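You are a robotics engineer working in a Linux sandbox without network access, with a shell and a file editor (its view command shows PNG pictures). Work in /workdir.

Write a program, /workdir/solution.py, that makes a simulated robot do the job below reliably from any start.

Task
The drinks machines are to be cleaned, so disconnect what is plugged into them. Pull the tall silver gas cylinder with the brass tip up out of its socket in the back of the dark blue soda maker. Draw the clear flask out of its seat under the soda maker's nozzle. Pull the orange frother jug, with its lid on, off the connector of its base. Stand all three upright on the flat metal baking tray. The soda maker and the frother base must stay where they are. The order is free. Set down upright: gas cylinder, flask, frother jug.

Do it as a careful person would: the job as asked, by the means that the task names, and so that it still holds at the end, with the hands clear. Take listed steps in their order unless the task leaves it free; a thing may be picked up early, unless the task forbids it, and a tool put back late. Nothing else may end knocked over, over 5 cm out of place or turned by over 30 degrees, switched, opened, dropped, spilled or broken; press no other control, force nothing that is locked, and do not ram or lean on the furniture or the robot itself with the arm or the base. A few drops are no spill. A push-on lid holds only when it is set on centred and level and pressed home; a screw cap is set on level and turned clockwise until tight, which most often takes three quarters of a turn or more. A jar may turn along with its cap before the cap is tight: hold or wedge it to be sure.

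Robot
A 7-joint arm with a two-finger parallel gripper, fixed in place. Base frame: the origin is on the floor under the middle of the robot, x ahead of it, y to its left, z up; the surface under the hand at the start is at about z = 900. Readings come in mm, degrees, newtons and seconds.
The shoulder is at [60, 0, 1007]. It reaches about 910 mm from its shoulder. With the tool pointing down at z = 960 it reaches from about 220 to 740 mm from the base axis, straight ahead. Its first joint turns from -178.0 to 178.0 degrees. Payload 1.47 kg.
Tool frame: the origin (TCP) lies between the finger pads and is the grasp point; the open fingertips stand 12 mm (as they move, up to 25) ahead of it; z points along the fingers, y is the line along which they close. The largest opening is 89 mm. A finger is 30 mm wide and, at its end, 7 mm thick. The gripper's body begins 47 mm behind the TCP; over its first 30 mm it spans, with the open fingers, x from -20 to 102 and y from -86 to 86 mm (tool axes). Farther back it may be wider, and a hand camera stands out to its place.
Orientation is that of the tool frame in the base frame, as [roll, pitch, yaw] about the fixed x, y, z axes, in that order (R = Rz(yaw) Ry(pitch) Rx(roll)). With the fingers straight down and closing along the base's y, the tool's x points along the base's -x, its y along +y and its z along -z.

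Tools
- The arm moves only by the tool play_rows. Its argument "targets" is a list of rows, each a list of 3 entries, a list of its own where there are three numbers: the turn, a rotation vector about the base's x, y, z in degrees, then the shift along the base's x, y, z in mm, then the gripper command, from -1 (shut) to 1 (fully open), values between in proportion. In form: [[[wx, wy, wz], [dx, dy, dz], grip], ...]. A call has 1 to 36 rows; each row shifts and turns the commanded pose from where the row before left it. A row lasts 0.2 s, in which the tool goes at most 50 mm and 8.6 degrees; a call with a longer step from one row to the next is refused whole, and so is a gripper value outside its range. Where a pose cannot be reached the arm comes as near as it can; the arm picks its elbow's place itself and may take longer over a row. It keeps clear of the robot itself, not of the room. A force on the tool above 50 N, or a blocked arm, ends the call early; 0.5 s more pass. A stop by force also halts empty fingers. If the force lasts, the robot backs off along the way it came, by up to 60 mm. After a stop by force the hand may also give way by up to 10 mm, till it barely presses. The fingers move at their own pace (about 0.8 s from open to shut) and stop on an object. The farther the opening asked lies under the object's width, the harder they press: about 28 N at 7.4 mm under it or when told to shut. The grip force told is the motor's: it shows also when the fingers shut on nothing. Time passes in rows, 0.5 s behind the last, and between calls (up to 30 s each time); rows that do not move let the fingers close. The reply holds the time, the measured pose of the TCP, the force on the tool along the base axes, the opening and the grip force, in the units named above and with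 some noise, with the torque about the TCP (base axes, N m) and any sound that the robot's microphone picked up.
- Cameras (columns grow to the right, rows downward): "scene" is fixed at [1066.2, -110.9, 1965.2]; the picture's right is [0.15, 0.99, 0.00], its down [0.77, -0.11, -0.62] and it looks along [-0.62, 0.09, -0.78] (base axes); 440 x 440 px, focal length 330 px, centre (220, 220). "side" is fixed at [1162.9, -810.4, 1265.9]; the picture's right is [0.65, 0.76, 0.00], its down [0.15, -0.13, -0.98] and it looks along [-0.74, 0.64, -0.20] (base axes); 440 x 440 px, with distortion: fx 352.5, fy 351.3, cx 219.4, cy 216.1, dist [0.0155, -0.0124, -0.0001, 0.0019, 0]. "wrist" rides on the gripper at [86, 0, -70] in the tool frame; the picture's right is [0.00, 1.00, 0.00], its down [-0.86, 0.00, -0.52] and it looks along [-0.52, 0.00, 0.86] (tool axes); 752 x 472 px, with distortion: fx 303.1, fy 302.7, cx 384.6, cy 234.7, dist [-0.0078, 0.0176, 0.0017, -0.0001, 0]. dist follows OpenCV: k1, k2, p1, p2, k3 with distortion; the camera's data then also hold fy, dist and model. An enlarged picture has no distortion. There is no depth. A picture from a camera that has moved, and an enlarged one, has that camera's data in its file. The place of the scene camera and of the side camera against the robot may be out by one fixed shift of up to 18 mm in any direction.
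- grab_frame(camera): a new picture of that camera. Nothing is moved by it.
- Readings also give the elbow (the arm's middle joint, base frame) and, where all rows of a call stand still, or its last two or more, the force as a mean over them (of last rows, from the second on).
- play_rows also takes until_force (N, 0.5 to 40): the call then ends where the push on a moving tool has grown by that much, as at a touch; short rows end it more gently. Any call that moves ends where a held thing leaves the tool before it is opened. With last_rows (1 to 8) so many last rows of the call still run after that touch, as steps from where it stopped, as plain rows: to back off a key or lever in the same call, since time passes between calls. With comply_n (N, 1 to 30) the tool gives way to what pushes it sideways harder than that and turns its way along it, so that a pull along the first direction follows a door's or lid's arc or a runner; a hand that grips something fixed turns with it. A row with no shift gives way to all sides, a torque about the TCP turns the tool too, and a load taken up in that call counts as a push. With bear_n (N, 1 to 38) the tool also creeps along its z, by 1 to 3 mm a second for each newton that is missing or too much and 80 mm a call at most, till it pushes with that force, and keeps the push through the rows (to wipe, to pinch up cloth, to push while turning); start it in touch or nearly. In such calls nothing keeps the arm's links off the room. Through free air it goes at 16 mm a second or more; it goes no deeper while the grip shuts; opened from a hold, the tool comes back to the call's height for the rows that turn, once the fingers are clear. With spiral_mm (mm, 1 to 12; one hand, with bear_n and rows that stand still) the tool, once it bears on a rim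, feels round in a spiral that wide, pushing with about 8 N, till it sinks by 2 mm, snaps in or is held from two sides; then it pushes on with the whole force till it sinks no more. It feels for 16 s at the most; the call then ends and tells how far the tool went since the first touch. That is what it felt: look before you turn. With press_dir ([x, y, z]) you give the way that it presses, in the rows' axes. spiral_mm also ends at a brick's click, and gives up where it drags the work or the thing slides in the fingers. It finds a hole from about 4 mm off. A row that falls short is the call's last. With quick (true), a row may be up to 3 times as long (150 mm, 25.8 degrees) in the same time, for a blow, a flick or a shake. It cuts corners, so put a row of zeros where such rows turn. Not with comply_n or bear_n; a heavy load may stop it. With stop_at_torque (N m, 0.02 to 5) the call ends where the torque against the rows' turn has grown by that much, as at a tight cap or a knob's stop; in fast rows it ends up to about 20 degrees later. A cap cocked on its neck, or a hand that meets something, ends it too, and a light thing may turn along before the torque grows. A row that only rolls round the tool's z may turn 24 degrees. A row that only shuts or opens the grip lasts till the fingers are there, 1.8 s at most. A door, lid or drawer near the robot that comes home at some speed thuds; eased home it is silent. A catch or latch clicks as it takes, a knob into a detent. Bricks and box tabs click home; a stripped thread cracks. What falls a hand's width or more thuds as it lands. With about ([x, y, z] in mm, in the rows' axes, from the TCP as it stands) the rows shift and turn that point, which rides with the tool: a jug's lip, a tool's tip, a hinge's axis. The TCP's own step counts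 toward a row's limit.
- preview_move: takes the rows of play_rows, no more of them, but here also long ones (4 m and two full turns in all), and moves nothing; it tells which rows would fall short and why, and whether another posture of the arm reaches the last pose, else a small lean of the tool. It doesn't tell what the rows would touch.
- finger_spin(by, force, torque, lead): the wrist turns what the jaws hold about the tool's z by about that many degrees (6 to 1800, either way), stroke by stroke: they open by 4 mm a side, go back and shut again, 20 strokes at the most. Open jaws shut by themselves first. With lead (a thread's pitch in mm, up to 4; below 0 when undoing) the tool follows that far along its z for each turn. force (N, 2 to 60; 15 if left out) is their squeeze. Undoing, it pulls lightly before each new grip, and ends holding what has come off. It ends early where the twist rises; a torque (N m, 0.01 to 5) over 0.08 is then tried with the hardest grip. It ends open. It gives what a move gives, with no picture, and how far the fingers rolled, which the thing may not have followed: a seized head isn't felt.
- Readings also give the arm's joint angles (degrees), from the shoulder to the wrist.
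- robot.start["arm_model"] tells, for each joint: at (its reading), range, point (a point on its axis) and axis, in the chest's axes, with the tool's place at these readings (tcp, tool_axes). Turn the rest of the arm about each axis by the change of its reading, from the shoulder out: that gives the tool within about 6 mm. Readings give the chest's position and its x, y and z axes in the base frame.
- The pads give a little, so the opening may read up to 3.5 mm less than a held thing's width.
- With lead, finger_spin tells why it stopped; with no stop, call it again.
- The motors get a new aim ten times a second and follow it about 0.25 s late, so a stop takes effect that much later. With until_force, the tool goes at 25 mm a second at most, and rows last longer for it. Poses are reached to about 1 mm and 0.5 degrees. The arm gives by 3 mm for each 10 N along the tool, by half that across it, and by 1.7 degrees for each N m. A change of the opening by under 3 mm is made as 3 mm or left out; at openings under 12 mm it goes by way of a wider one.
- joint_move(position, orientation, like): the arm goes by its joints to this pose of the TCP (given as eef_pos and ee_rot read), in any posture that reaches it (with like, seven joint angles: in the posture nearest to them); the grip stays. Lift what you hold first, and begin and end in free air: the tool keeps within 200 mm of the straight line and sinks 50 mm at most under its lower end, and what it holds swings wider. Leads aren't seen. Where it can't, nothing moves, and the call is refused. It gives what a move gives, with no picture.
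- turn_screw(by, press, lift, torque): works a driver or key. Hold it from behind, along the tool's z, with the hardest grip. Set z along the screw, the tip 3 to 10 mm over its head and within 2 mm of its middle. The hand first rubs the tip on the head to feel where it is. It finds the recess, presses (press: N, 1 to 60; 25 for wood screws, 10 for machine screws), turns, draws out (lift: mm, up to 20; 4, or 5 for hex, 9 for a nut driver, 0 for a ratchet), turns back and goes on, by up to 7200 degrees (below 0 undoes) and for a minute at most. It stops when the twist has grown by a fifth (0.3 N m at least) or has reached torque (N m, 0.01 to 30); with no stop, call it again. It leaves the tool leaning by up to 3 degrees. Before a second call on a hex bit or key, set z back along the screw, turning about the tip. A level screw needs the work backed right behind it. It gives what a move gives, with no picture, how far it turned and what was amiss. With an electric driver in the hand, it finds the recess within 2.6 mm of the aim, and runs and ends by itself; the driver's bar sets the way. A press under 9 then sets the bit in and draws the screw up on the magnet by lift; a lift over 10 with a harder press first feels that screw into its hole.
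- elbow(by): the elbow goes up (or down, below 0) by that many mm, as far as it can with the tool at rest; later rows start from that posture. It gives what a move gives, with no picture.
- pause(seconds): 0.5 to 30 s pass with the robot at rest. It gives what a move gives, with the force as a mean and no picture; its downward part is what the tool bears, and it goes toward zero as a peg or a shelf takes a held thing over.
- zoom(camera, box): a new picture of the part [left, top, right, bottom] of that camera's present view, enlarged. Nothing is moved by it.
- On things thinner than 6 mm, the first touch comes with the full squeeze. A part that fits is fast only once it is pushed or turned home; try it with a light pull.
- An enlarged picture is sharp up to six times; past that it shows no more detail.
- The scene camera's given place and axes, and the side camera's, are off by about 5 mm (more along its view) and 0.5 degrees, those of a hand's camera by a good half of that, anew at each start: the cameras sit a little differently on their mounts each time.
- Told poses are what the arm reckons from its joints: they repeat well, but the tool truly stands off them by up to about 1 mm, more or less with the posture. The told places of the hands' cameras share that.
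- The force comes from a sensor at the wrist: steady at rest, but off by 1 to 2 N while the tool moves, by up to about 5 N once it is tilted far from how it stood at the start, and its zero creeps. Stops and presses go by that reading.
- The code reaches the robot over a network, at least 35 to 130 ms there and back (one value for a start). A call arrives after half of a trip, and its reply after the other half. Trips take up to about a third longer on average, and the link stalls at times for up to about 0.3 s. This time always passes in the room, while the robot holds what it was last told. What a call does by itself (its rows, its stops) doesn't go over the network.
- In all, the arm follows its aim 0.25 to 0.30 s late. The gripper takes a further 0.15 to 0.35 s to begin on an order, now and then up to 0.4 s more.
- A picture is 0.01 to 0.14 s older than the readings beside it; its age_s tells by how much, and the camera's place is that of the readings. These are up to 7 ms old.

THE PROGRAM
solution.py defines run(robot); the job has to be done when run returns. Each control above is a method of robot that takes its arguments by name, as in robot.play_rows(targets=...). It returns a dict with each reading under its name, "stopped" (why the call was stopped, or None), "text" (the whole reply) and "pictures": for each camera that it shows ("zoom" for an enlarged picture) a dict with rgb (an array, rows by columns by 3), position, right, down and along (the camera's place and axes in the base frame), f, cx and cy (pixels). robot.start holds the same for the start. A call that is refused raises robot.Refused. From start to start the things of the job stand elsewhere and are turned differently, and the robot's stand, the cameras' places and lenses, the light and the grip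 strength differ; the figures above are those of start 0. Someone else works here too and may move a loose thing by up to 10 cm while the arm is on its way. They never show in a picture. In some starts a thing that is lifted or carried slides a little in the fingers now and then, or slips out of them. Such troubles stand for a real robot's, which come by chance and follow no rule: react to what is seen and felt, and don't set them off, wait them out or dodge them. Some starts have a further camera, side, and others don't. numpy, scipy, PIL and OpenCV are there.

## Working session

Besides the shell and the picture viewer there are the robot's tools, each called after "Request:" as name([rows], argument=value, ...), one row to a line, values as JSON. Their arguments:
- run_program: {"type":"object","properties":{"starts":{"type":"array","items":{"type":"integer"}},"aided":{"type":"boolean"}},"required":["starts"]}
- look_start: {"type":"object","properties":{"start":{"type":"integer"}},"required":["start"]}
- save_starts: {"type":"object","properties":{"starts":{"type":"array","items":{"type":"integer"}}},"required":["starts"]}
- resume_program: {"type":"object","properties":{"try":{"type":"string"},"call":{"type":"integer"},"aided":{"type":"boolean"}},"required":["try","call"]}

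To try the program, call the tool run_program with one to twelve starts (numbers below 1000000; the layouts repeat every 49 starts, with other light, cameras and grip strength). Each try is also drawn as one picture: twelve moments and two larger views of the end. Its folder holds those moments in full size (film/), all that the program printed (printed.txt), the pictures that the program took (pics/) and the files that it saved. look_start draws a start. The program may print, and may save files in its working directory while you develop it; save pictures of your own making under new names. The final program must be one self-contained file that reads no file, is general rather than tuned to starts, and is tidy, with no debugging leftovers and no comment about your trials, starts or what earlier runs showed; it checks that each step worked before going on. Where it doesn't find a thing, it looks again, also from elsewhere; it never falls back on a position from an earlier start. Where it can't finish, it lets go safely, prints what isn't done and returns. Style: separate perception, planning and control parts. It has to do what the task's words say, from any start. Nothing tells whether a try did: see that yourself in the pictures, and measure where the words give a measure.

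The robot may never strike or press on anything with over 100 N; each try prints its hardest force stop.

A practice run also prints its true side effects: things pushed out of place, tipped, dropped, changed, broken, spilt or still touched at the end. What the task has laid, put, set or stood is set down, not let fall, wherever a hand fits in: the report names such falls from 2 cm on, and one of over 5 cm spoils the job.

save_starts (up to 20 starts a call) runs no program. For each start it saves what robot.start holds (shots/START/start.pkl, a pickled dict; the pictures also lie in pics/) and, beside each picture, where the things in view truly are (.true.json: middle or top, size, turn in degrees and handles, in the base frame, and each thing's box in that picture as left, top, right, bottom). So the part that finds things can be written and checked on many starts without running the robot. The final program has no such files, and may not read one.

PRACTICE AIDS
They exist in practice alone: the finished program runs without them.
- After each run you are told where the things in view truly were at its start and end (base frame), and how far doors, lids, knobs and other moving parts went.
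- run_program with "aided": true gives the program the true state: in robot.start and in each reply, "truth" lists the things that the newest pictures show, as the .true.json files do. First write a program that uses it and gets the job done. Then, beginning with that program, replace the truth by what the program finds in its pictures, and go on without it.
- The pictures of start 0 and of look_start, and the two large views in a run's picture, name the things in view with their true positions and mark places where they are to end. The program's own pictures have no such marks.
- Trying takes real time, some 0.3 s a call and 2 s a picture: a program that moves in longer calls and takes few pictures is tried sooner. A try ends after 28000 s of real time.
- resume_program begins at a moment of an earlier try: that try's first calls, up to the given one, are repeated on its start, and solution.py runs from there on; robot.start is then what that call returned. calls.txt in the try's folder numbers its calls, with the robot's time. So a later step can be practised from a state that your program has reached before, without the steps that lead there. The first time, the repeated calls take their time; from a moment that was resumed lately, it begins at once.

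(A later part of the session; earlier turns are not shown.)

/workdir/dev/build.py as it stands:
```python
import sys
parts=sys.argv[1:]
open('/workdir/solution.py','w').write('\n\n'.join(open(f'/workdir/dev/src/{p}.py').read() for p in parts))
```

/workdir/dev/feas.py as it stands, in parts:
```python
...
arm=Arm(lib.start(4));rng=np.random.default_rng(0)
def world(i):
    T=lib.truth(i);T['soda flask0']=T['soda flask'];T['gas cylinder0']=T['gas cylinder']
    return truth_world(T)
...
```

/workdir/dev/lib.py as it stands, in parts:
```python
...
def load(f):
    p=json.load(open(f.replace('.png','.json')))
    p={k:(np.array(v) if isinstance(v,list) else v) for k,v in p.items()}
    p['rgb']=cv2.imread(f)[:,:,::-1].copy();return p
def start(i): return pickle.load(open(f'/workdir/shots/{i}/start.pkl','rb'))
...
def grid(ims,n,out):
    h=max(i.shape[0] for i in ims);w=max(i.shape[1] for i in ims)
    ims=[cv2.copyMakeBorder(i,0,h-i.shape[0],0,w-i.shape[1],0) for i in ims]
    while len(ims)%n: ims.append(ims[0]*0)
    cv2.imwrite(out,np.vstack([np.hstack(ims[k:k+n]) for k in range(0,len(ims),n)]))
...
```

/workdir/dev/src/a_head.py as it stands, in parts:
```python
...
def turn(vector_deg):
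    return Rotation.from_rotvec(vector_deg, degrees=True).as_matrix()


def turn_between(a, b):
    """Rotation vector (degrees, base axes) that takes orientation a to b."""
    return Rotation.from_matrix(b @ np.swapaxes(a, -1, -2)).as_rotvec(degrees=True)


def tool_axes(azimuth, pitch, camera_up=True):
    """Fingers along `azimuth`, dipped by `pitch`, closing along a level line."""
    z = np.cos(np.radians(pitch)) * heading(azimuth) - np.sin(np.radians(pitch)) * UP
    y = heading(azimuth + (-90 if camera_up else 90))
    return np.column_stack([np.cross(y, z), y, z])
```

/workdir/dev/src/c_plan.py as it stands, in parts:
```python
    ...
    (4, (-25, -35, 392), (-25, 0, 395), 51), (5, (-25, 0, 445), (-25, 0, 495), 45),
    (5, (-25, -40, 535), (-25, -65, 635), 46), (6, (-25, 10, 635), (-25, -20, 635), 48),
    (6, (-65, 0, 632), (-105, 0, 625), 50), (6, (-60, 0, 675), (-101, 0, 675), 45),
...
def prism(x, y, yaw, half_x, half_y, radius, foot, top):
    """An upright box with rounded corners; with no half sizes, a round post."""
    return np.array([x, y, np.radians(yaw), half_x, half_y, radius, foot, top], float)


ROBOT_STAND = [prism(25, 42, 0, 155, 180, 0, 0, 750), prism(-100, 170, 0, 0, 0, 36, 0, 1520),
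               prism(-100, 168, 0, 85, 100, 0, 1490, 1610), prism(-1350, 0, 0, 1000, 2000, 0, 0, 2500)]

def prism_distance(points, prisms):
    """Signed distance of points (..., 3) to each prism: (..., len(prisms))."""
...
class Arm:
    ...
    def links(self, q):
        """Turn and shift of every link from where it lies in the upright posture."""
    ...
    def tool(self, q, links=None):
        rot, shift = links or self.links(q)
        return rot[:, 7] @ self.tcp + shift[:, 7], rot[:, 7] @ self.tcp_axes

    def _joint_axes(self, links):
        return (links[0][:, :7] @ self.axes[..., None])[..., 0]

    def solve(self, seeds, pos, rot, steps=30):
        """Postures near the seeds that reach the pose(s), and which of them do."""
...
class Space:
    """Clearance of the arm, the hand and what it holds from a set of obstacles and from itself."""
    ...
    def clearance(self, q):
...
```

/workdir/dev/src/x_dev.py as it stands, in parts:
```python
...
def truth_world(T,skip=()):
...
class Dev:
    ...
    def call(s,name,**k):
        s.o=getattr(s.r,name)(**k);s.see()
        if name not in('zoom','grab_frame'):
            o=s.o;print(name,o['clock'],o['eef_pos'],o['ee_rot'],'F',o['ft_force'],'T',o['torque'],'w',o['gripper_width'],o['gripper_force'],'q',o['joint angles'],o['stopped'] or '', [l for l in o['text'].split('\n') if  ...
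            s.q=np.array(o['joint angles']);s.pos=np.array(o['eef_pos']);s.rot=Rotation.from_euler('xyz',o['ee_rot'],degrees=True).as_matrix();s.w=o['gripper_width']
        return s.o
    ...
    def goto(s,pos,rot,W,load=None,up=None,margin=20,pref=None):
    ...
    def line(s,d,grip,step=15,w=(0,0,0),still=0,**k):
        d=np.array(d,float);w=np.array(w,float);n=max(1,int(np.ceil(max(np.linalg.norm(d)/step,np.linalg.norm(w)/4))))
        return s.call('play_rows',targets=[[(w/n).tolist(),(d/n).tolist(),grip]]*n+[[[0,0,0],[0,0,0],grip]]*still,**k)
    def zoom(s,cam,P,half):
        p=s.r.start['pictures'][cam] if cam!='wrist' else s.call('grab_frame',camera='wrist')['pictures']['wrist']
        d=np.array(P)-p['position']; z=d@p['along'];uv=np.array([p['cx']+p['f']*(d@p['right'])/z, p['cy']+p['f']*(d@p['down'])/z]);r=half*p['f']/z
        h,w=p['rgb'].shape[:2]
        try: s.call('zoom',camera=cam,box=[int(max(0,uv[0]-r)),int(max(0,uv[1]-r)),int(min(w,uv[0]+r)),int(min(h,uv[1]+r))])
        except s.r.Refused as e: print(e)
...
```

View /workdir/dev/m1.png

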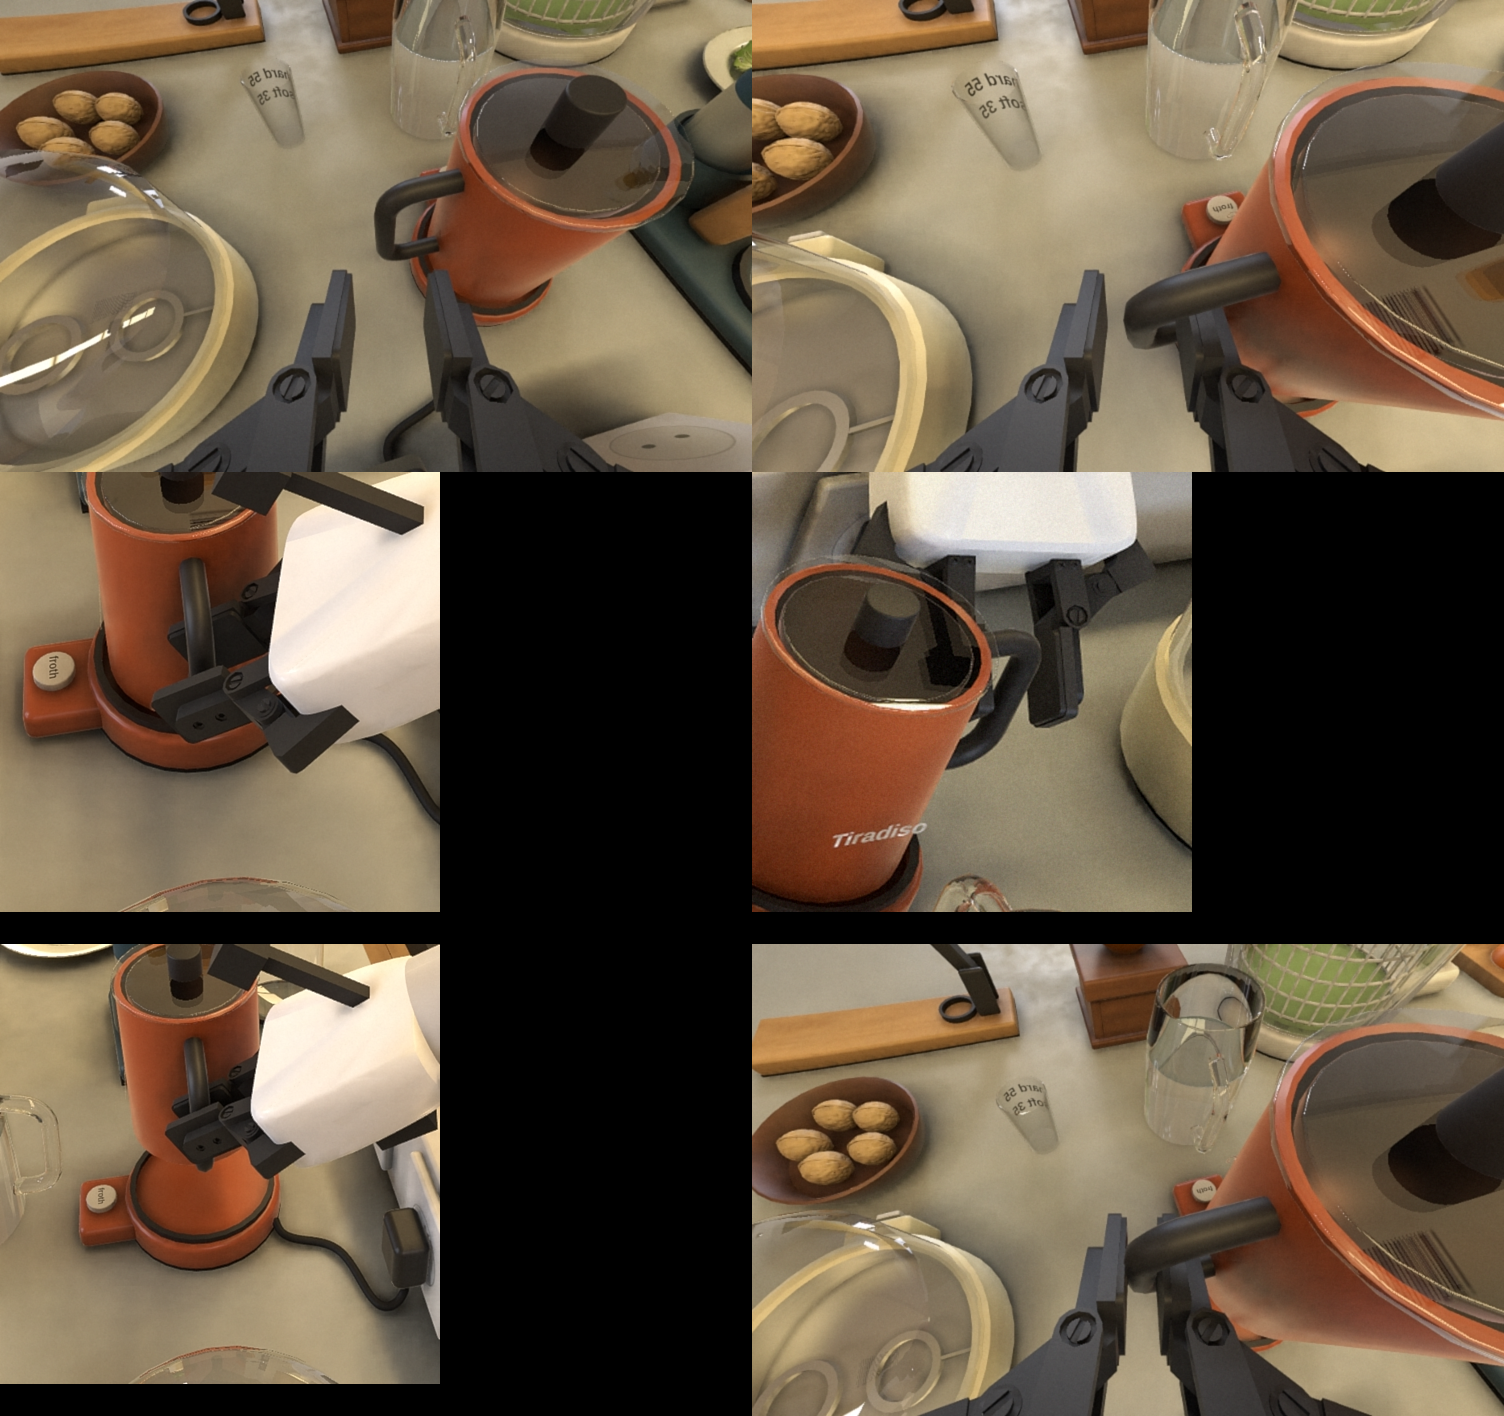

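```bash
cd /workdir; cat >> dev/feas.py <<'E'
E
cat > dev/why.py <<'E'
import sys; sys.path.insert(0,'/workdir/dev');sys.path.insert(0,'/workdir')
from feas import *
def why(q,W,w=89,load=None):
    sp=Space(arm,W.values(),w,load);names=list(W)+['ped','mast','masthead','wall']
    rot,shift=arm.links(q);C=np.einsum('mij,mj->mi',rot[0,sp.links],sp.centres)+shift[0,sp.links]
    D=prism_distance(C,sp.prisms)-sp.radii[:,None];D[~sp.moving]=999
    o=[(round(float(D[:,k].min())),names[k],int(sp.links[D[:,k].argmin()]),int(D[:,k].argmin())) for k in range(len(names))]
    a,b=sp.pairs;own=np.linalg.norm(C[a]-C[b],axis=1)-sp.radii[a]-sp.radii[b];k=own.argmin()
    o.append((round(float(own[k])),'self',int(sp.links[a[k]]),int(sp.links[b[k]])))
    return sorted(o)[:3]
if __name__=='__main__':
    W=world(6)[0]
    for q in [[-77.6,-44.8,47.4,53,12,96.2,49.7],[-64.1, -33.0, 62.6, 53.5, -13.8, 96.1, 61.8],[-77,-79.3,81.8,53.5,35.6,75.7,63.9]]:
        print(why(q,W),arm.tool(q)[0])
    for i in [7,14,15,17,21,25,27,28,29]: print(i,why(lib.start(i)['joint angles'],world(i)[0]))
E
python3 dev/why.py
```

```text
[(37, 'mast', 4, 20), (71, 'masthead', 4, 22), (133, 'table', 2, 8)] [[ 414.16  159.16 1481.29]]
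[(47, 'masthead', 4, 22), (51, 'mast', 3, 17), (138, 'table', 2, 8)] [[ 414.32  157.71 1481.13]]
[(24, 'egg', 7, 60), (29, 'strip', 7, 64), (31, 'jug', 7, 72)] [[ 444.94  598.93 1043.82]]
7 [(8, 'phead', 7, 78), (38, 'pcol', 7, 70), (66, 'lever3', 6, 32)]
14 [(-1, 'lever3', 5, 31), (24, 'lever2', 5, 31), (36, 'cyl3', 7, 75)]
15 [(5, 'lever3', 5, 31), (11, 'phead', 7, 61), (29, 'lever2', 5, 31)]
17 [(-8, 'lever3', 5, 31), (28, 'lever2', 5, 30), (49, 'lever', 7, 61)]
21 [(-7, 'lever3', 5, 31), (15, 'lever2', 5, 31), (59, 'lever', 7, 61)]
25 [(12, 'column', 7, 52), (17, 'head', 7, 70), (27, 'cyl3', 7, 52)]
27 [(7, 'head', 7, 70), (13, 'column', 7, 72), (15, 'cyl3', 7, 54)]
28 [(9, 'lever3', 5, 31), (33, 'phead', 7, 60), (37, 'lever2', 7, 61)]
29 [(-7, 'lever3', 6, 35), (2, 'phead', 7, 60), (14, 'lever2', 7, 45)]
```

```bash
cd /workdir; python3 - <<'E'
s=open('dev/src/c_plan.py').read()
s=s.replace("(5, (-25, -40, 535), (-25, -65, 635), 46)","(5, (-25, -35, 540), (-25, -56, 635), 44)")
s=s.replace("prism(-100, 170, 0, 0, 0, 36, 0, 1520)","prism(-100, 170, 0, 0, 0, 65, 0, 1520)").replace("prism(-100, 168, 0, 85, 100, 0, 1490, 1610)","prism(-100, 168, 0, 85, 100, 20, 1470, 1630)")
open('dev/src/c_plan.py','w').write(s)
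E
cat > dev/src/x_1.py <<'E'
def G(w): return w/89*2-1
def show(d,*names):
    d.call('grab_frame',camera='scene')
    for n in names:
        t=d.T.get(n)
        if t: print('      ',n,t['centre'],t['yaw'],t['tilt'],t['size'])
def run(robot):
    d=Dev(robot);W,f,c,yaw=truth_world(d.T)
    neck=np.array([*f[:2],1126.])
    R=tool_axes(yaw+180-55,3);pos=neck-R[:,2]*6
    d.line([0,0,0],G(64))
    d.goto(pos-R[:,2]*80,R,W)
    d.call('grab_frame',camera='wrist')
    d.line(R[:,2]*80,G(64),until_force=8)
    d.call('grab_frame',camera='wrist');d.zoom('side',neck,100);d.zoom('scene',neck,100)
    d.line([0,0,0],-1,still=3)
    show(d,'soda flask','soda maker')
    for k in range(4):
        d.line([0,0,3],-1,still=2)
        show(d,'soda flask','soda maker')
    d.line(-R[:,2]*70,-1,still=2,until_force=15);show(d,'soda flask','soda maker');d.call('grab_frame',camera='wrist')
    d.call('pause',seconds=10);show(d,'soda flask','soda maker')
    d.line(R[:,2]*70,-1,still=2,until_force=15);d.line([0,0,-15],-1,until_force=5);d.line([0,0,0],G(64));d.line(-R[:,2]*80,G(64));show(d,'soda flask','soda maker')
    tip=np.array([*c[:2],1212.])
    R=tool_axes(yaw+120,45);pos=tip-R[:,2]*8
    d.line([0,0,0],G(40))
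    d.goto(pos-R[:,2]*80,R,W)
    d.call('grab_frame',camera='wrist')
    d.line(R[:,2]*80,G(40),until_force=8)
    d.call('grab_frame',camera='wrist');d.zoom('side',tip,100);d.zoom('scene',tip,100)
    d.line([0,0,0],-1,still=3)
    for k in range(8):
        d.line([0,0,3],-1,still=2)
        if k%2: show(d,'gas cylinder','soda maker')
    d.line([0,0,40],-1,still=2,until_force=30);show(d,'gas cylinder','soda maker');d.call('grab_frame',camera='wrist')
    d.call('pause',seconds=20);show(d,'gas cylinder','soda maker')
E
python3 dev/build.py a_head c_plan x_dev x_1
```

```text
(no output)
```

Request:
run_program(starts=[26], aided=true)

```text
start 26: the program crashed; ended at 10 s after 5 calls; force stops 0; side effects: none; picture: runs/009_start26/film.png
truly, at the start (base frame, mm): gas cylinder middle [394.0, 298.0, 1073.0], turned 10.0 degrees; baking tray middle [520.0, -408.0, 909.0], turned -90.0 degrees; soda flask middle [415.0, 177.0, 1028.0], turned 10.0 degrees; frother jug middle [510.0, 522.0, 987.0], turned 90.0 degrees; soda maker middle [406.0, 230.0, 1075.0], turned 10.0 degrees; milk frother base middle [527.0, 500.0, 915.0], turned 90.0 degrees; citrus press ram middle [500.0, -120.0, 1209.0], slid to -0.0 (shut 0.0, open 85.0); lever citrus press middle [485.0, -120.0, 1095.0], turned 90.0 degrees; citrus press lever middle [422.0, -71.0, 1428.0], turned to -0.0 degrees (shut 0.0, open 105.0)
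truly, at the end (base frame, mm): gas cylinder middle [394.0, 298.0, 1073.0], turned 10.0 degrees; baking tray middle [520.0, -408.0, 909.0], turned -90.0 degrees; soda flask middle [415.0, 177.0, 1028.0], turned 10.0 degrees; frother jug middle [510.0, 522.0, 987.0], turned 90.0 degrees; soda maker middle [406.0, 230.0, 1075.0], turned 10.0 degrees; milk frother base middle [527.0, 500.0, 915.0], turned 90.0 degrees; citrus press lever middle [422.0, -71.0, 1428.0], turned to -0.0 degrees (shut 0.0, open 105.0); citrus press ram middle [500.0, -120.0, 1209.0], slid to -0.0 (shut 0.0, open 85.0); gas key middle [415.0, 177.0, 1228.0], slid to -0.0 (shut 0.0, open 3.0); lever citrus press middle [485.0, -120.0, 1095.0], turned 90.0 degrees; soda maker head middle [415.0, 180.0, 1197.0], slid to 0.4 (shut 0.0, open 30.0)
truly, parts that move: citrus press ram slides from 0 (shut) to 85 (open) mm: -0 at the start, -0 to -0 on the way, -0 at the end; citrus press lever turns from 0 (shut) to 105 (open) degrees: -0 at the start, -0 to -0 on the way, -0 at the end; gas key slides from 0 (shut) to 3 (open) mm: -0 at the start, -0 to -0 on the way, -0 at the end; soda maker head slides from 0 (shut) to 30 (open) mm: 0.4 at the start, 0.4 to 0.4 on the way, 0.4 at the end
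play_rows 1.5 [276.0, -281.8, 1211.9] [180.0, 0.0, 180.0] F [0.0, 0.0, 0.0] T [0.0, 0.0, 0.0] w 64.0 0.1 q [-52.8, -17.0, 0.2, 93.4, 0.0, 103.6, 127.5]  
plan 0.79 margin 20.0 4
   want [-99.8  25.5  63.1 103.  -59.4  13.3 110.1]
joint_move 5.0 [582.6, -456.0, 1103.9] [-125.4, -15.6, -117.4] F [-0.6, 0.3, -0.1] T [-0.02, -0.05, 0.01] w 64.0 0.1 q [-97.2, 23.2, 59.4, 103.5, -54.4, 11.7, 107.4]  
   want [-130.    72.5  112.7  119.   -98.8  -22.7   81.3]
joint_move 7.7 [424.1, -258.5, 1376.9] [-50.7, -41.7, -109.1] F [-0.3, 0.6, 0.9] T [0.03, 0.15, -0.09] w 64.0 0.1 q [-115.1, 0.7, 51.9, 114.3, -57.8, -87.4, 101.1]  
   want [-139.5   96.4  131.2  143.1 -143.   -13.8   94.4]
joint_move 10.2 [312.7, -79.2, 1327.3] [-4.0, -60.6, -150.1] F [-0.2, 0.7, 0.7] T [0.03, 0.09, -0.1] w 64.0 0.0 q [-27.9, -32.3, -29.9, 150.7, -72.9, -89.4, 56.0]  
   want [-130.6   76.6  129.6  156.8 -158.8  -14.   110. ]
Traceback (most recent call last):
  File "solution.py", line 365, in run
    d.goto(pos-R[:,2]*80,R,W)
    ~~~~~~^^^^^^^^^^^^^^^^^^^
  File "solution.py", line 335, in goto
    s.call('joint_move',position=p[0].tolist(),orientation=Rotation.from_matrix(r[0]).as_euler('xyz',degrees=True).tolist(),like=w.tolist())
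    ~~~~~~^^^^^^^^^^^^^^^^^^^^^^^^^^^^^^^^^^^^^^^^^^^^^^^^^^^^^^^^^^^^^^^^^^^^^^^^^^^^^^^^^^^^^^^^^^^^^^^^^^^^^^^^^^^^^^^^^^^^^^^^^^^^^^^^^^
  File "solution.py", line 308, in call
    s.o=getattr(s.r,name)(**k);s.see()
        ~~~~~~~~~~~~~~~~~^^^^^
Refused: it found no way there; nothing moved
```

```bash
cd /workdir; d=$(ls -d runs/*_start26 | tail -1); cat $d/printed.txt | cut -c1-200; python3 - $d <<'E'
import sys; sys.path.insert(0,'/workdir/dev')
from lib import *
d=sys.argv[1]
f=sorted(glob.glob(d+'/pics/*wrist.png'))[1:];z=sorted(glob.glob(d+'/pics/*zoom.png'))
grid([cv2.imread(x) for x in f[:6]],2,'/workdir/dev/m1.png')
E
```

```text
play_rows 1.5 [276.0, -281.8, 1211.9] [180.0, 0.0, 180.0] F [0.0, 0.0, 0.0] T [0.0, 0.0, 0.0] w 64.0 0.1 q [-52.8, -17.0, 0.2, 93.4, 0.0, 103.6, 127.5]  
plan 0.79 margin 20.0 4
   want [-99.8  25.5  63.1 103.  -59.4  13.3 110.1]
joint_move 5.0 [582.6, -456.0, 1103.9] [-125.4, -15.6, -117.4] F [-0.6, 0.3, -0.1] T [-0.02, -0.05, 0.01] w 64.0 0.1 q [-97.2, 23.2, 59.4, 103.5, -54.4, 11.7, 107.4]  
   want [-130.    72.5  112.7  119.   -98.8  -22.7   81.3]
joint_move 7.7 [424.1, -258.5, 1376.9] [-50.7, -41.7, -109.1] F [-0.3, 0.6, 0.9] T [0.03, 0.15, -0.09] w 64.0 0.1 q [-115.1, 0.7, 51.9, 114.3, -57.8, -87.4, 101.1]  
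   want [-139.5   96.4  131.2  143.1 -143.   -13.8   94.4]
joint_move 10.2 [312.7, -79.2, 1327.3] [-4.0, -60.6, -150.1] F [-0.2, 0.7, 0.7] T [0.03, 0.09, -0.1] w 64.0 0.0 q [-27.9, -32.3, -29.9, 150.7, -72.9, -89.4, 56.0]  
   want [-130.6   76.6  129.6  156.8 -158.8  -14.   110. ]
Traceback (most recent call last):
  File "solution.py", line 365, in run
    d.goto(pos-R[:,2]*80,R,W)
    ~~~~~~^^^^^^^^^^^^^^^^^^^
  File "solution.py", line 335, in goto
    s.call('joint_move',position=p[0].tolist(),orientation=Rotation.from_matrix(r[0]).as_euler('xyz',degrees=True).tolist(),like=w.tolist())
    ~~~~~~^^^^^^^^^^^^^^^^^^^^^^^^^^^^^^^^^^^^^^^^^^^^^^^^^^^^^^^^^^^^^^^^^^^^^^^^^^^^^^^^^^^^^^^^^^^^^^^^^^^^^^^^^^^^^^^^^^^^^^^^^^^^^^^^^^
  File "solution.py", line 308, in call
    s.o=getattr(s.r,name)(**k);s.see()
        ~~~~~~~~~~~~~~~~~^^^^^
Refused: it found no way there; nothing movedTraceback (most recent call last):
  File "<stdin>", line 5, in <module>
  File "/workdir/dev/lib.py", line 37, in grid
    h=max(i.shape[0] for i in ims);w=max(i.shape[1] for i in ims)
ValueError: max() iterable argument is empty
```

```bash
cd /workdir; cat > dev/src/x_1.py <<'E'
def null(arm,q):
    links=arm.links(q);at,_=arm.tool(q,links);spin=arm._joint_axes(links)
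    pivot=(links[0][:, :7] @ arm.points[..., None])[..., 0] + links[1][:, :7]
    J=np.concatenate([np.cross(spin, at[:, None] - pivot), spin * 300], axis=2)[0].T
    return np.linalg.svd(J)[2][-1]
def run(robot):
    d=Dev(robot);W,f,c,yaw=truth_world(d.T);arm=d.arm
    sp=Space(arm,W.values(),89)
    for pos,R in [([250,-450,1250],tool_axes(-60,90,False)),([380,-520,1200],tool_axes(-50,10))]:
        pos=np.array(pos,float)
        d.goto(pos,R,W,margin=50)
        q0=arm.solve(d.q,pos,R)[0][0]
        for sgn in (1,-1):
            q=q0.copy();n=null(arm,q)*sgn;seq=[]
            for k in range(9):
                for _ in range(4):
                    m=null(arm,q);n=m*np.sign(m@n);q,ok=arm.solve(q+n*5,pos,R);q=q[0]
                if not ok[0] or sp.clearance(q)[0]<30: break
                seq.append(q)
            for q in seq+seq[-2::-2]:
                try:
                    o=robot.joint_move(position=pos.tolist(),orientation=Rotation.from_matrix(R).as_euler('xyz',degrees=True).tolist(),like=q.tolist())
                    g=np.array(o['joint angles']);print(o['clock'],q.round(0),'dev',round(np.linalg.norm(g-q)),g.round(0) if np.linalg.norm(g-q)>10 else '',o['elbow'])
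                    d.q=g
                except robot.Refused as e: print(q.round(0),e)
E
python3 dev/build.py a_head c_plan x_dev x_1
```

```text
(no output)
```

Request:
run_program(starts=[26], aided=true)

```text
start 26: the program ran to its end; ended at 53 s after 39 calls; force stops 0; side effects: none; picture: runs/010_start26/film.png
truly, at the start (base frame, mm): gas cylinder middle [394.0, 298.0, 1073.0], turned 10.0 degrees; baking tray middle [520.0, -408.0, 909.0], turned -90.0 degrees; soda flask middle [415.0, 177.0, 1028.0], turned 10.0 degrees; frother jug middle [510.0, 522.0, 987.0], turned 90.0 degrees; soda maker middle [406.0, 230.0, 1075.0], turned 10.0 degrees; milk frother base middle [527.0, 500.0, 915.0], turned 90.0 degrees; citrus press ram middle [500.0, -120.0, 1209.0], slid to -0.0 (shut 0.0, open 85.0); lever citrus press middle [485.0, -120.0, 1095.0], turned 90.0 degrees; citrus press lever middle [422.0, -71.0, 1428.0], turned to -0.0 degrees (shut 0.0, open 105.0)
truly, at the end (base frame, mm): gas cylinder middle [394.0, 298.0, 1073.0], turned 10.0 degrees; baking tray middle [520.0, -408.0, 909.0], turned -90.0 degrees; soda flask middle [415.0, 177.0, 1028.0], turned 10.0 degrees; frother jug middle [510.0, 522.0, 987.0], turned 90.0 degrees; soda maker middle [406.0, 230.0, 1075.0], turned 10.0 degrees; milk frother base middle [527.0, 500.0, 915.0], turned 90.0 degrees; dinner fork middle [460.0, -657.0, 901.0], turned -89.0 degrees; citrus press ram middle [500.0, -120.0, 1209.0], slid to -0.0 (shut 0.0, open 85.0); dinner plate middle [500.0, -800.0, 910.0], turned 180.0 degrees; lever citrus press middle [485.0, -120.0, 1095.0], turned 90.0 degrees
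truly, parts that move: citrus press ram slides from 0 (shut) to 85 (open) mm: -0 at the start, -0 to -0 on the way, -0 at the end; citrus press lever turns from 0 (shut) to 105 (open) degrees: -0 at the start, -0 to -0 on the way, -0 at the end
37.  156.  155.] [174.0, -190.0, 1205.9]
22.9 [ -59.   59. -169.   40.  153.  159.  161.] dev 27 [ -53.   57. -157.   37.  131.  155.  154.] [174.9, -185.9, 1209.1]
24.0 [ -59.   59. -169.   40.  153.  159.  161.] dev 17 [ -55.   58. -162.   38.  139.  157.  156.] [173.2, -191.1, 1204.9]
25.1 [ -52.   56. -156.   37.  128.  154.  153.] dev 6  [174.2, -187.0, 1208.0]
26.7 [ -44.   51. -134.   35.   98.  146.  149.] dev 10  [179.1, -166.0, 1222.9]
plan 0.02 margin 50.0 2
   want [ -15.6   46.9 -113.6   82.6    2.2   16.2  111.6]
joint_move 31.1 [53.2, -604.8, 1501.4] [-79.2, -19.1, 138.5] F [0.1, 0.4, 1.0] T [0.13, -0.11, 0.02] w 88.7 0.0 q [-27.5, 2.2, -52.0, 76.2, -90.9, 47.9, 153.0]  
   want [   1.6   45.7 -104.6  113.   -54.1  -64.2   88. ]
joint_move 34.1 [380.0, -519.8, 1199.7] [179.8, -80.2, -49.9] F [-0.1, -0.1, -0.1] T [0.02, -0.01, 0.02] w 88.7 0.0 q [3.8, 41.2, -103.0, 114.2, -55.0, -60.5, 84.0]  
35.1 [  -2.   53. -108.  112.  -51.  -70.   94.] dev 9  [269.1, -47.0, 1213.9]
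36.0 [  -7.   64. -114.  110.  -46.  -78.  104.] dev 35 [   2.   44. -104.  114.  -54.  -63.   86.] [256.9, -41.8, 1227.1]
37.0 [  -2.   53. -108.  112.  -51.  -70.   94.] dev 8  [268.9, -48.0, 1213.9]
38.3 [  8.  29. -99. 116. -58. -51.  74.] dev 6  [184.1, -31.0, 1276.0]
39.2 [ 14.  17. -96. 119. -57. -42.  63.] dev 9  [171.0, -30.9, 1282.1]
40.4 [ 23.   7. -99. 121. -53. -35.  51.] dev 1  [107.1, -36.1, 1299.0]
41.5 [  36.    4. -110.  122.  -50.  -32.   45.] dev 3  [91.9, -39.0, 1299.9]
42.6 [  51.    2. -123.  123.  -49.  -31.   42.] dev 12 [  42.    3. -115.  123.  -49.  -32.   43.] [87.0, -39.9, 1300.8]
43.7 [  65.    2. -137.  123.  -48.  -30.   41.] dev 13 [  56.    2. -128.  123.  -48.  -31.   41.] [81.9, -41.0, 1301.0]
44.8 [  79.    2. -151.  123.  -47.  -30.   40.] dev 33 [  56.    2. -128.  123.  -48.  -31.   41.] [81.9, -41.0, 1301.0]
46.3 [  94.    1. -165.  124.  -47.  -30.   39.] dev 20 [  80.    2. -151.  124.  -46.  -30.   39.] [78.0, -41.0, 1301.0]
47.2 [  98.    1. -169.  124.  -46.  -30.   39.] dev 25 [  80.    2. -151.  124.  -46.  -30.   39.] [78.0, -41.0, 1301.0]
48.2 [  94.    1. -165.  124.  -47.  -30.   39.] dev 20 [  80.    2. -151.  124.  -46.  -30.   39.] [78.0, -41.0, 1301.0]
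49.6 [  65.    2. -137.  123.  -48.  -30.   41.] dev 20 [  80.    2. -151.  124.  -46.  -30.   39.] [78.0, -41.0, 1301.0]
51.3 [  36.    4. -110.  122.  -50.  -32.   45.] dev 3  [91.8, -38.0, 1299.9]
52.5 [ 14.  17. -96. 119. -57. -42.  63.] dev 5  [138.2, -31.1, 1292.9]
```

```bash
cd /workdir; d=$(ls -d runs/*_start26 | tail -1); cat $d/printed.txt | cut -c1-200
```

```text
plan 0.02 margin 50.0 1
   want [ -39.1   45.1 -114.    35.1   75.3  138.   149.2]
joint_move 3.0 [250.5, -449.8, 1250.0] [-179.9, 0.1, 120.1] F [-0.2, 0.1, -0.5] T [-0.02, -0.04, 0.0] w 88.7 0.1 q [-37.4, 43.6, -109.4, 36.1, 69.6, 135.9, 149.4]  
4.2 [-36.  39. -96.  37.  57. 131. 152.] dev 5  [174.0, -146.1, 1239.9]
5.3 [-35.  34. -82.  38.  44. 127. 155.] dev 4  [169.0, -137.1, 1248.0]
6.4 [-37.  29. -67.  39.  33. 124. 159.] dev 2  [159.0, -134.0, 1254.0]
7.6 [-41.  25. -52.  40.  23. 121. 162.] dev 0  [149.0, -132.0, 1257.9]
8.7 [-48.  22. -36.  41.  15. 120. 166.] dev 1  [138.9, -132.1, 1262.1]
9.8 [-41.  25. -52.  40.  23. 121. 162.] dev 2  [148.0, -131.0, 1258.9]
11.2 [-35.  34. -82.  38.  44. 127. 155.] dev 5  [168.0, -138.0, 1247.9]
12.9 [ -41.   47. -122.   35.   84.  141.  149.] dev 10 [ -40.   45. -115.   34.   76.  138.  149.] [177.9, -159.9, 1229.2]
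14.0 [ -44.   51. -134.   35.   98.  146.  149.] dev 19 [ -41.   48. -122.   35.   84.  141.  149.] [179.1, -163.1, 1225.2]
15.1 [ -48.   54. -145.   36.  113.  150.  150.] dev 15 [ -45.   51. -136.   35.  102.  147.  149.] [178.9, -172.1, 1218.8]
16.2 [ -52.   56. -156.   37.  128.  154.  153.] dev 13 [ -50.   55. -149.   36.  118.  152.  151.] [178.0, -179.9, 1212.9]
17.4 [ -57.   58. -165.   39.  144.  158.  157.] dev 21 [ -52.   56. -156.   37.  128.  154.  153.] [176.2, -184.9, 1209.8]
18.4 [ -59.   59. -169.   40.  153.  159.  161.] dev 39 [ -50.   55. -151.   36.  121.  152.  152.] [177.0, -181.0, 1211.9]
19.7 [ -59.   59. -169.   40.  153.  159.  161.] dev 17 [ -55.   58. -162.   38.  139.  157.  156.] [173.1, -191.0, 1204.9]
20.8 [ -59.   59. -169.   40.  153.  159.  161.] dev 27 [ -53.   57. -158.   38.  131.  155.  154.] [176.0, -186.9, 1207.9]
21.8 [ -59.   59. -169.   40.  153.  159.  161.] dev 19 [ -55.   58. -161.   38.  137.  156.  155.] [174.0, -190.0, 1205.9]
22.9 [ -59.   59. -169.   40.  153.  159.  161.] dev 27 [ -53.   57. -157.   37.  131.  155.  154.] [174.9, -185.9, 1209.1]
24.0 [ -59.   59. -169.   40.  153.  159.  161.] dev 17 [ -55.   58. -162.   38.  139.  157.  156.] [173.2, -191.1, 1204.9]
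25.1 [ -52.   56. -156.   37.  128.  154.  153.] dev 6  [174.2, -187.0, 1208.0]
26.7 [ -44.   51. -134.   35.   98.  146.  149.] dev 10  [179.1, -166.0, 1222.9]
plan 0.02 margin 50.0 2
   want [ -15.6   46.9 -113.6   82.6    2.2   16.2  111.6]
joint_move 31.1 [53.2, -604.8, 1501.4] [-79.2, -19.1, 138.5] F [0.1, 0.4, 1.0] T [0.13, -0.11, 0.02] w 88.7 0.0 q [-27.5, 2.2, -52.0, 76.2, -90.9, 47.9, 153.0]  
   want [   1.6   45.7 -104.6  113.   -54.1  -64.2   88. ]
joint_move 34.1 [380.0, -519.8, 1199.7] [179.8, -80.2, -49.9] F [-0.1, -0.1, -0.1] T [0.02, -0.01, 0.02] w 88.7 0.0 q [3.8, 41.2, -103.0, 114.2, -55.0, -60.5, 84.0]  
35.1 [  -2.   53. -108.  112.  -51.  -70.   94.] dev 9  [269.1, -47.0, 1213.9]
36.0 [  -7.   64. -114.  110.  -46.  -78.  104.] dev 35 [   2.   44. -104.  114.  -54.  -63.   86.] [256.9, -41.8, 1227.1]
37.0 [  -2.   53. -108.  112.  -51.  -70.   94.] dev 8  [268.9, -48.0, 1213.9]
38.3 [  8.  29. -99. 116. -58. -51.  74.] dev 6  [184.1, -31.0, 1276.0]
39.2 [ 14.  17. -96. 119. -57. -42.  63.] dev 9  [171.0, -30.9, 1282.1]
40.4 [ 23.   7. -99. 121. -53. -35.  51.] dev 1  [107.1, -36.1, 1299.0]
41.5 [  36.    4. -110.  122.  -50.  -32.   45.] dev 3  [91.9, -39.0, 1299.9]
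42.6 [  51.    2. -123.  123.  -49.  -31.   42.] dev 12 [  42.    3. -115.  123.  -49.  -32.   43.] [87.0, -39.9, 1300.8]
43.7 [  65.    2. -137.  123.  -48.  -30.   41.] dev 13 [  56.    2. -128.  123.  -48.  -31.   41.] [81.9, -41.0, 1301.0]
44.8 [  79.    2. -151.  123.  -47.  -30.   40.] dev 33 [  56.    2. -128.  123.  -48.  -31.   41.] [81.9, -41.0, 1301.0]
46.3 [  94.    1. -165.  124.  -47.  -30.   39.] dev 20 [  80.    2. -151.  124.  -46.  -30.   39.] [78.0, -41.0, 1301.0]
47.2 [  98.    1. -169.  124.  -46.  -30.   39.] dev 25 [  80.    2. -151.  124.  -46.  -30.   39.] [78.0, -41.0, 1301.0]
48.2 [  94.    1. -165.  124.  -47.  -30.   39.] dev 20 [  80.    2. -151.  124.  -46.  -30.   39.] [78.0, -41.0, 1301.0]
49.6 [  65.    2. -137.  123.  -48.  -30.   41.] dev 20 [  80.    2. -151.  124.  -46.  -30.   39.] [78.0, -41.0, 1301.0]
51.3 [  36.    4. -110.  122.  -50.  -32.   45.] dev 3  [91.8, -38.0, 1299.9]
52.5 [ 14.  17. -96. 119. -57. -42.  63.] dev 5  [138.2, -31.1, 1292.9]
```

```bash
cd /workdir; cat > dev/src/x_1.py <<'E'
def run(robot):
    d=Dev(robot);W,f,c,yaw=truth_world(d.T);arm=d.arm
    log=[]
    d.line([0,0,0],1)
    o=robot.preview_move(targets=[[[0,0,0],[0,-100,50],1],[[0,-60,0],[0,0,0],1],[[0,0,0],[900,0,0],1]]);print(o)
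    for pos,R in [([250,-400,1350],tool_axes(180,90)),([250,-400,1350],tool_axes(-60,90,False)),([350,-550,1300],tool_axes(-60,10,False)),([200,-600,1200],tool_axes(-130,5,False)),([150,-350,1300],tool_axes(-170,5,False)),([350,-500,1200],tool_axes(-80,30,False)),([500,-450,1150],tool_axes(-10,30,False)),([200,-300,1300],tool_axes(-50,80,False))]:
        dp=np.array(pos)-d.pos;w=turn_between(d.rot,R);n=int(np.ceil(max(np.linalg.norm(dp)/100,np.linalg.norm(w)/24)))
        for k in range(n):
            q0=d.q.copy();d.line(dp/n,1,step=25,w=w/n)
            log.append([q0.tolist(),d.q.tolist(),d.pos.tolist(),d.rot.tolist()])
    for by in [-40,-40,60,60]:
        o=d.call('elbow',by=by);print(o['elbow'])
    json.dump(log,open('log.json','w'))
E
python3 dev/build.py a_head c_plan x_dev x_1
```

```text
(no output)
```

Request:
run_program(starts=[26], aided=true)

```text
start 26: the program ran to its end; ended at 47 s after 32 calls; force stops 0; side effects: none; picture: runs/011_start26/film.png
truly, at the start (base frame, mm): gas cylinder middle [394.0, 298.0, 1073.0], turned 10.0 degrees; baking tray middle [520.0, -408.0, 909.0], turned -90.0 degrees; soda flask middle [415.0, 177.0, 1028.0], turned 10.0 degrees; frother jug middle [510.0, 522.0, 987.0], turned 90.0 degrees; soda maker middle [406.0, 230.0, 1075.0], turned 10.0 degrees; milk frother base middle [527.0, 500.0, 915.0], turned 90.0 degrees; citrus press ram middle [500.0, -120.0, 1209.0], slid to -0.0 (shut 0.0, open 85.0); lever citrus press middle [485.0, -120.0, 1095.0], turned 90.0 degrees; citrus press lever middle [422.0, -71.0, 1428.0], turned to -0.0 degrees (shut 0.0, open 105.0)
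truly, at the end (base frame, mm): gas cylinder middle [394.0, 298.0, 1073.0], turned 10.0 degrees; baking tray middle [520.0, -408.0, 909.0], turned -90.0 degrees; soda flask middle [415.0, 177.0, 1028.0], turned 10.0 degrees; frother jug middle [510.0, 522.0, 987.0], turned 90.0 degrees; soda maker middle [406.0, 230.0, 1075.0], turned 10.0 degrees; milk frother base middle [527.0, 500.0, 915.0], turned 90.0 degrees; citrus press lever middle [436.0, -59.0, 1428.0], turned to -0.0 degrees (shut 0.0, open 105.0); citrus press ram middle [510.0, -114.0, 1209.0], slid to 0.0 (shut 0.0, open 85.0); lever citrus press middle [495.0, -113.0, 1095.0], turned 86.0 degrees
truly, parts that move: citrus press ram slides from 0 (shut) to 85 (open) mm: -0 at the start, -0 to -0 on the way, 0 at the end; citrus press lever turns from 0 (shut) to 105 (open) degrees: -0 at the start, -0 to -0 on the way, -0 at the end
; the commanded pose is now the measured one 
play_rows 24.8 [237.9, -547.4, 1250.8] [177.8, 81.1, 75.0] F [-0.1, 0.2, 0.7] T [0.09, -0.03, 0.02] w 88.7 0.0 q [-160.0, -66.3, 69.1, 118.4, 65.5, 14.5, 174.0] stopped in row 3: the arm was blocked (forearm on something outside); the commanded pose is now the measured one 
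play_rows 26.5 [301.7, -521.3, 1220.1] [-176.3, 69.1, 93.2] F [0.1, -0.1, 0.1] T [0.02, 0.01, -0.01] w 88.7 0.0 q [-149.5, -58.9, 67.2, 118.6, 63.1, 23.9, 166.9]  
play_rows 28.4 [352.1, -502.8, 1203.2] [-174.2, 66.8, 115.5] F [0.2, 0.2, 0.0] T [0.01, 0.01, -0.02] w 88.7 0.1 q [-135.7, -40.3, 67.5, 120.2, 73.8, 16.8, 138.0]  
play_rows 31.0 [400.5, -486.0, 1185.7] [-175.3, 64.5, 134.3] F [-0.2, 0.0, 0.2] T [0.03, 0.02, 0.01] w 88.7 0.1 q [-124.2, -25.4, 62.8, 118.6, 80.6, 20.8, 113.7]  
play_rows 33.0 [450.4, -466.6, 1168.7] [-177.1, 62.1, 152.6] F [-0.4, -0.1, 0.0] T [0.02, -0.03, 0.06] w 88.7 0.1 q [-121.6, -15.1, 61.9, 114.5, 78.3, 33.1, 100.7]  
play_rows 34.8 [500.4, -448.9, 1152.0] [179.5, 60.3, 169.6] F [-0.6, 0.5, 0.1] T [-0.03, -0.04, -0.04] w 88.7 0.1 q [-119.3, 4.9, 67.3, 106.2, 60.0, 38.9, 98.3]  
play_rows 36.4 [425.0, -411.7, 1188.1] [175.0, 47.8, 156.7] F [-0.4, -0.1, -0.1] T [0.02, -0.05, 0.03] w 88.7 0.0 q [-125.4, -22.7, 53.8, 108.7, 63.1, 64.1, 113.0]  
play_rows 38.7 [350.9, -375.3, 1224.5] [174.4, 34.9, 146.7] F [0.1, 0.1, -0.1] T [-0.01, 0.0, 0.0] w 88.7 0.0 q [-126.5, -31.8, 42.7, 104.2, 51.9, 81.9, 127.3]  
play_rows 40.1 [274.6, -337.4, 1261.8] [176.3, 22.1, 138.4] F [-0.1, 0.0, 0.3] T [0.01, 0.01, 0.01] w 88.7 0.0 q [-130.2, -33.1, 36.6, 93.9, 39.8, 99.6, 136.1]  
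play_rows 41.7 [200.3, -300.0, 1298.3] [179.7, 9.9, 129.9] F [0.2, 0.4, 0.2] T [-0.05, 0.02, 0.0] w 88.7 0.1 q [-134.5, -29.5, 34.6, 80.3, 27.2, 115.7, 141.4]  
elbow 43.2 [200.4, -300.3, 1298.2] [179.7, 9.9, 129.9] F [0.2, -0.2, -0.2] T [0.03, 0.03, 0.01] w 88.7 0.0 q [-170.7, -44.7, 35.8, 76.8, 48.4, 131.3, 122.8]  
[238.0, -1.9, 1244.9]
elbow 44.1 [200.3, -300.4, 1298.2] [179.7, 9.9, 129.9] F [0.2, 0.1, -0.1] T [-0.01, 0.03, 0.0] w 88.7 0.1 q [-170.6, -44.6, 35.9, 76.8, 48.4, 131.3, 122.8]  
[238.1, -2.1, 1246.0]
elbow 46.3 [200.1, -300.9, 1297.8] [179.7, 9.8, 129.8] F [0.1, 0.0, 0.0] T [0.0, 0.02, 0.0] w 88.7 0.1 q [-82.0, -20.2, 8.9, 81.9, 7.6, 108.9, 159.8]  
[61.0, 52.9, 1300.0]
elbow 47.3 [200.3, -300.5, 1298.3] [179.7, 9.9, 129.9] F [0.0, 0.0, -0.2] T [0.0, 0.0, 0.0] w 88.7 0.1 q [-82.2, -20.2, 9.0, 81.9, 7.7, 109.0, 159.7]  
[61.0, 52.9, 1300.0]
```

```bash
cd /workdir; d=$(ls -d runs/*_start26 | tail -1); head -3 $d/printed.txt | cut -c1-1500; cat > dev/pred.py <<'E'
import sys,json; sys.path.insert(0,'/workdir/dev');sys.path.insert(0,'/workdir')
from feas import *
np.set_printoptions(precision=1,suppress=True,linewidth=170)
log=json.load(open(sys.argv[1]+'/log.json'))
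for q0,q1,p1,R1 in log:
    q0=np.array(q0);q1=np.array(q1);p0,R0=arm.tool(q0);p1,R1=arm.tool(q1);w=turn_between(R0[0],R1[0]);q=q0
    for t in np.linspace(0,1,21)[1:]: q,ok=arm.solve(q,p0+(p1-p0)*t,turn(w*t)@R0[0])
    print(q1,'move',round(np.linalg.norm(q1-q0)),'err',q1-q[0])
E
python3 dev/pred.py $d
```

```text
play_rows 0.8 [276.2, -281.6, 1211.9] [180.0, 0.0, 180.0] F [-0.1, 0.0, 0.1] T [0.0, -0.02, 0.0] w 88.7 0.1 q [-52.7, -17.0, 0.2, 93.4, 0.1, 103.6, 127.5]  
{'stopped': None, 'text': 'would fall short: row 3 (row 3: the arm is stretched; short by 421.0 mm and 0.0 degrees; no clear posture reaches the last pose from here)', 'would fall short': 'row 3 (row 3: the arm is stretched; short by 421.0 mm and 0.0 degrees; no clear posture reaches the last pose from here)', 'truth': [{'name': 'gas cylinder', 'centre': [394.0, 298.0, 1073.0], 'size': [60.0, 60.0, 305.0], 'yaw': 10.0, 'tilt': 0, 'foot_top_z': [920.0, 1225.0]}, {'name': 'baking tray', 'centre': [520.0, -408.0, 909.0], 'size': [390.0, 270.0, 18.0], 'yaw': -90.0, 'tilt': 0, 'foot_top_z': [900.0, 918.0]}, {'name': 'soda flask', 'centre': [415.0, 177.0, 1028.0], 'size': [80.0, 78.0, 215.0], 'yaw': 10.0, 'tilt': 0, 'foot_top_z': [920.0, 1135.0]}, {'name': 'frother jug', 'centre': [510.0, 522.0, 987.0], 'size': [136.0, 92.0, 125.0], 'yaw': 90.0, 'tilt': 0, 'foot_top_z': [924.0, 1049.0], 'handles': [[510.0, 582.0, 996.0]]}, {'name': 'soda maker', 'centre': [406.0, 230.0, 1075.0], 'size': [124.0, 218.0, 350.0], 'yaw': 10.0, 'tilt': 0, 'foot_top_z': [900.0, 1250.0]}, {'name': 'milk frother base', 'centre': [527.0, 500.0, 915.0], 'size': [116.0, 150.0, 29.0], 'yaw': 90.0, 'tilt': 0, 'foot_top_z': [900.0, 929.0]}, {'name': 'citrus press ram', 'centre': [500.0, -120.0, 1209.0], 'moves': 'slides', 'axis': [0.0, 0.0, -1.0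], 'now': -0.0, 'shut_open': [0.0, 85.0]}, {'name': 'lever citrus press', 'centre': [485.0, -120.0, 1095.0], 'size': [168.0, 230.0, 390.0], 'yaw': 90.0, 'tilt': 0, 'foot_t
play_rows 2.4 [262.8, -340.8, 1281.5] [180.0, 0.0, 179.9] F [-0.5, 0.4, 0.1] T [-0.05, -0.06, 0.0] w 88.7 0.1 q [-54.9, 0.2, -4.4, 62.0, 0.1, 117.8, 120.8]  
[-54.9   0.2  -4.4  62.    0.1 117.8 120.8] move 39 err [ 0.4  0.  -0.4 -0.   0.   0.  -0. ]
[-59.5  20.7  -5.8  24.6   2.9 134.7 117.2] move 46 err [-0.2  0.3  0.3 -0.5 -0.1  0.2  0.1]
[-59.7  21.4  -6.2  23.4   3.2 135.4 121.4] move 5 err [-0.1  0.3  0.2 -0.5 -0.   0.2  0. ]
[-60.   22.6  -6.7  20.9   3.8 136.3 126.1] move 6 err [-0.5  2.   0.2 -3.7  0.3  1.7  0.1]
[-60.   22.5  -7.2  21.1   4.  136.2 129.2] move 3 err [ 0. -0. -0.  0.  0. -0. -0.]
[-63.5  -3.   -3.3  68.4   8.4  95.6 138.1] move 68 err [  9.5 -51.1   3.5  65.4 -18.2 -45.4 -11.2]
[-63.5 -12.8  -3.3  91.5  13.9  62.9 144.2] move 42 err [ 0.5 -0.  -0.4  0.  -0.1 -0.   0.1]
[-62.7 -15.   -1.2 107.8  20.2  28.5 148.8] move 39 err [ 0.2 -0.  -0.2  0.  -0.1 -0.   0.1]
[-50.8  -6.4  -5.2 112.3  37.5  -7.2 142.5] move 43 err [-0.2  0.   0.3 -0.1  0.4  0.  -0.4]
[-147.6  -28.4   76.8  117.8   34.8  -10.2  173.8] move 133 err [ 0.4  0.  -1.   0.8 -5.1 -0.1  4.8]
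[-160.3  -51.6   78.7  115.2   53.7   -0.2  176.5] move 34 err [  1.3   3.3   0.4   1.7 -10.2  -2.9   7.5]
[-158.3  -50.8   77.2  117.3   55.    -0.8  174.7] move 4 err [ 1.3  2.9  0.2  1.6 -9.2 -2.6  6.9]
[-159.3  -58.6   73.9  117.6   59.3    5.   175.8] move 11 err [  2.2   5.3   1.4   1.6 -10.7  -4.8   6.8]
[-160.7  -62.4   71.8  117.6   61.7    8.4  176.2] move 6 err [  3.5   8.    2.7   1.8 -13.   -7.5   7.2]
[-161.8  -66.1   70.1  117.9   64.1   11.6  176.4] move 6 err [  5.4  11.7   4.6   1.8 -15.6 -11.3   7.4]
[-162.8  -68.    68.9  117.6   65.5   13.6  176.3] move 3 err [  6.2  13.1   5.6   1.7 -16.2 -12.9   7.3]
[-160.   -66.3   69.1  118.4   65.5   14.5  174. ] move 4 err [  6.4  13.3   5.4   1.7 -16.1 -13.    6.8]
[-149.5  -58.9   67.2  118.6   63.1   23.9  166.9] move 18 err [ 3.7  6.9  1.9  1.  -8.7 -6.5  4.1]
[-135.7  -40.3   67.5  120.2   73.8   16.8  138. ] move 39 err [-0.1 -0.2 -0.  -0.   0.2  0.2 -0.1]
[-124.2  -25.4   62.8  118.6   80.6   20.8  113.7] move 32 err [ 1.   0.8 -0.4  0.1 -0.8 -0.9  0.3]
[-121.6  -15.1   61.9  114.5   78.3   33.1  100.7] move 21 err [-0. -0.  0. -0.  0.  0. -0.]
[-119.3    4.9   67.3  106.2   60.    38.9   98.3] move 30 err [ 1.1 -0.2 -1.2 -0.   0.3  0.2 -0.1]
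[-125.4  -22.7   53.8  108.7   63.1   64.1  113. ] move 43 err [-2.4 -1.1  1.3 -0.1  1.3  1.2 -0.6]
[-126.5  -31.8   42.7  104.2   51.9   81.9  127.3] move 30 err [ 0.2  0.1 -0.1  0.  -0.2 -0.1  0.1]
[-130.2  -33.1   36.6   93.9   39.8   99.6  136.1] move 26 err [-0.4 -0.1  0.1 -0.   0.2  0.2 -0.2]
[-134.5  -29.5   34.6   80.3   27.2  115.7  141.4] move 26 err [ 0.  0.  0. -0. -0. -0. -0.]
```

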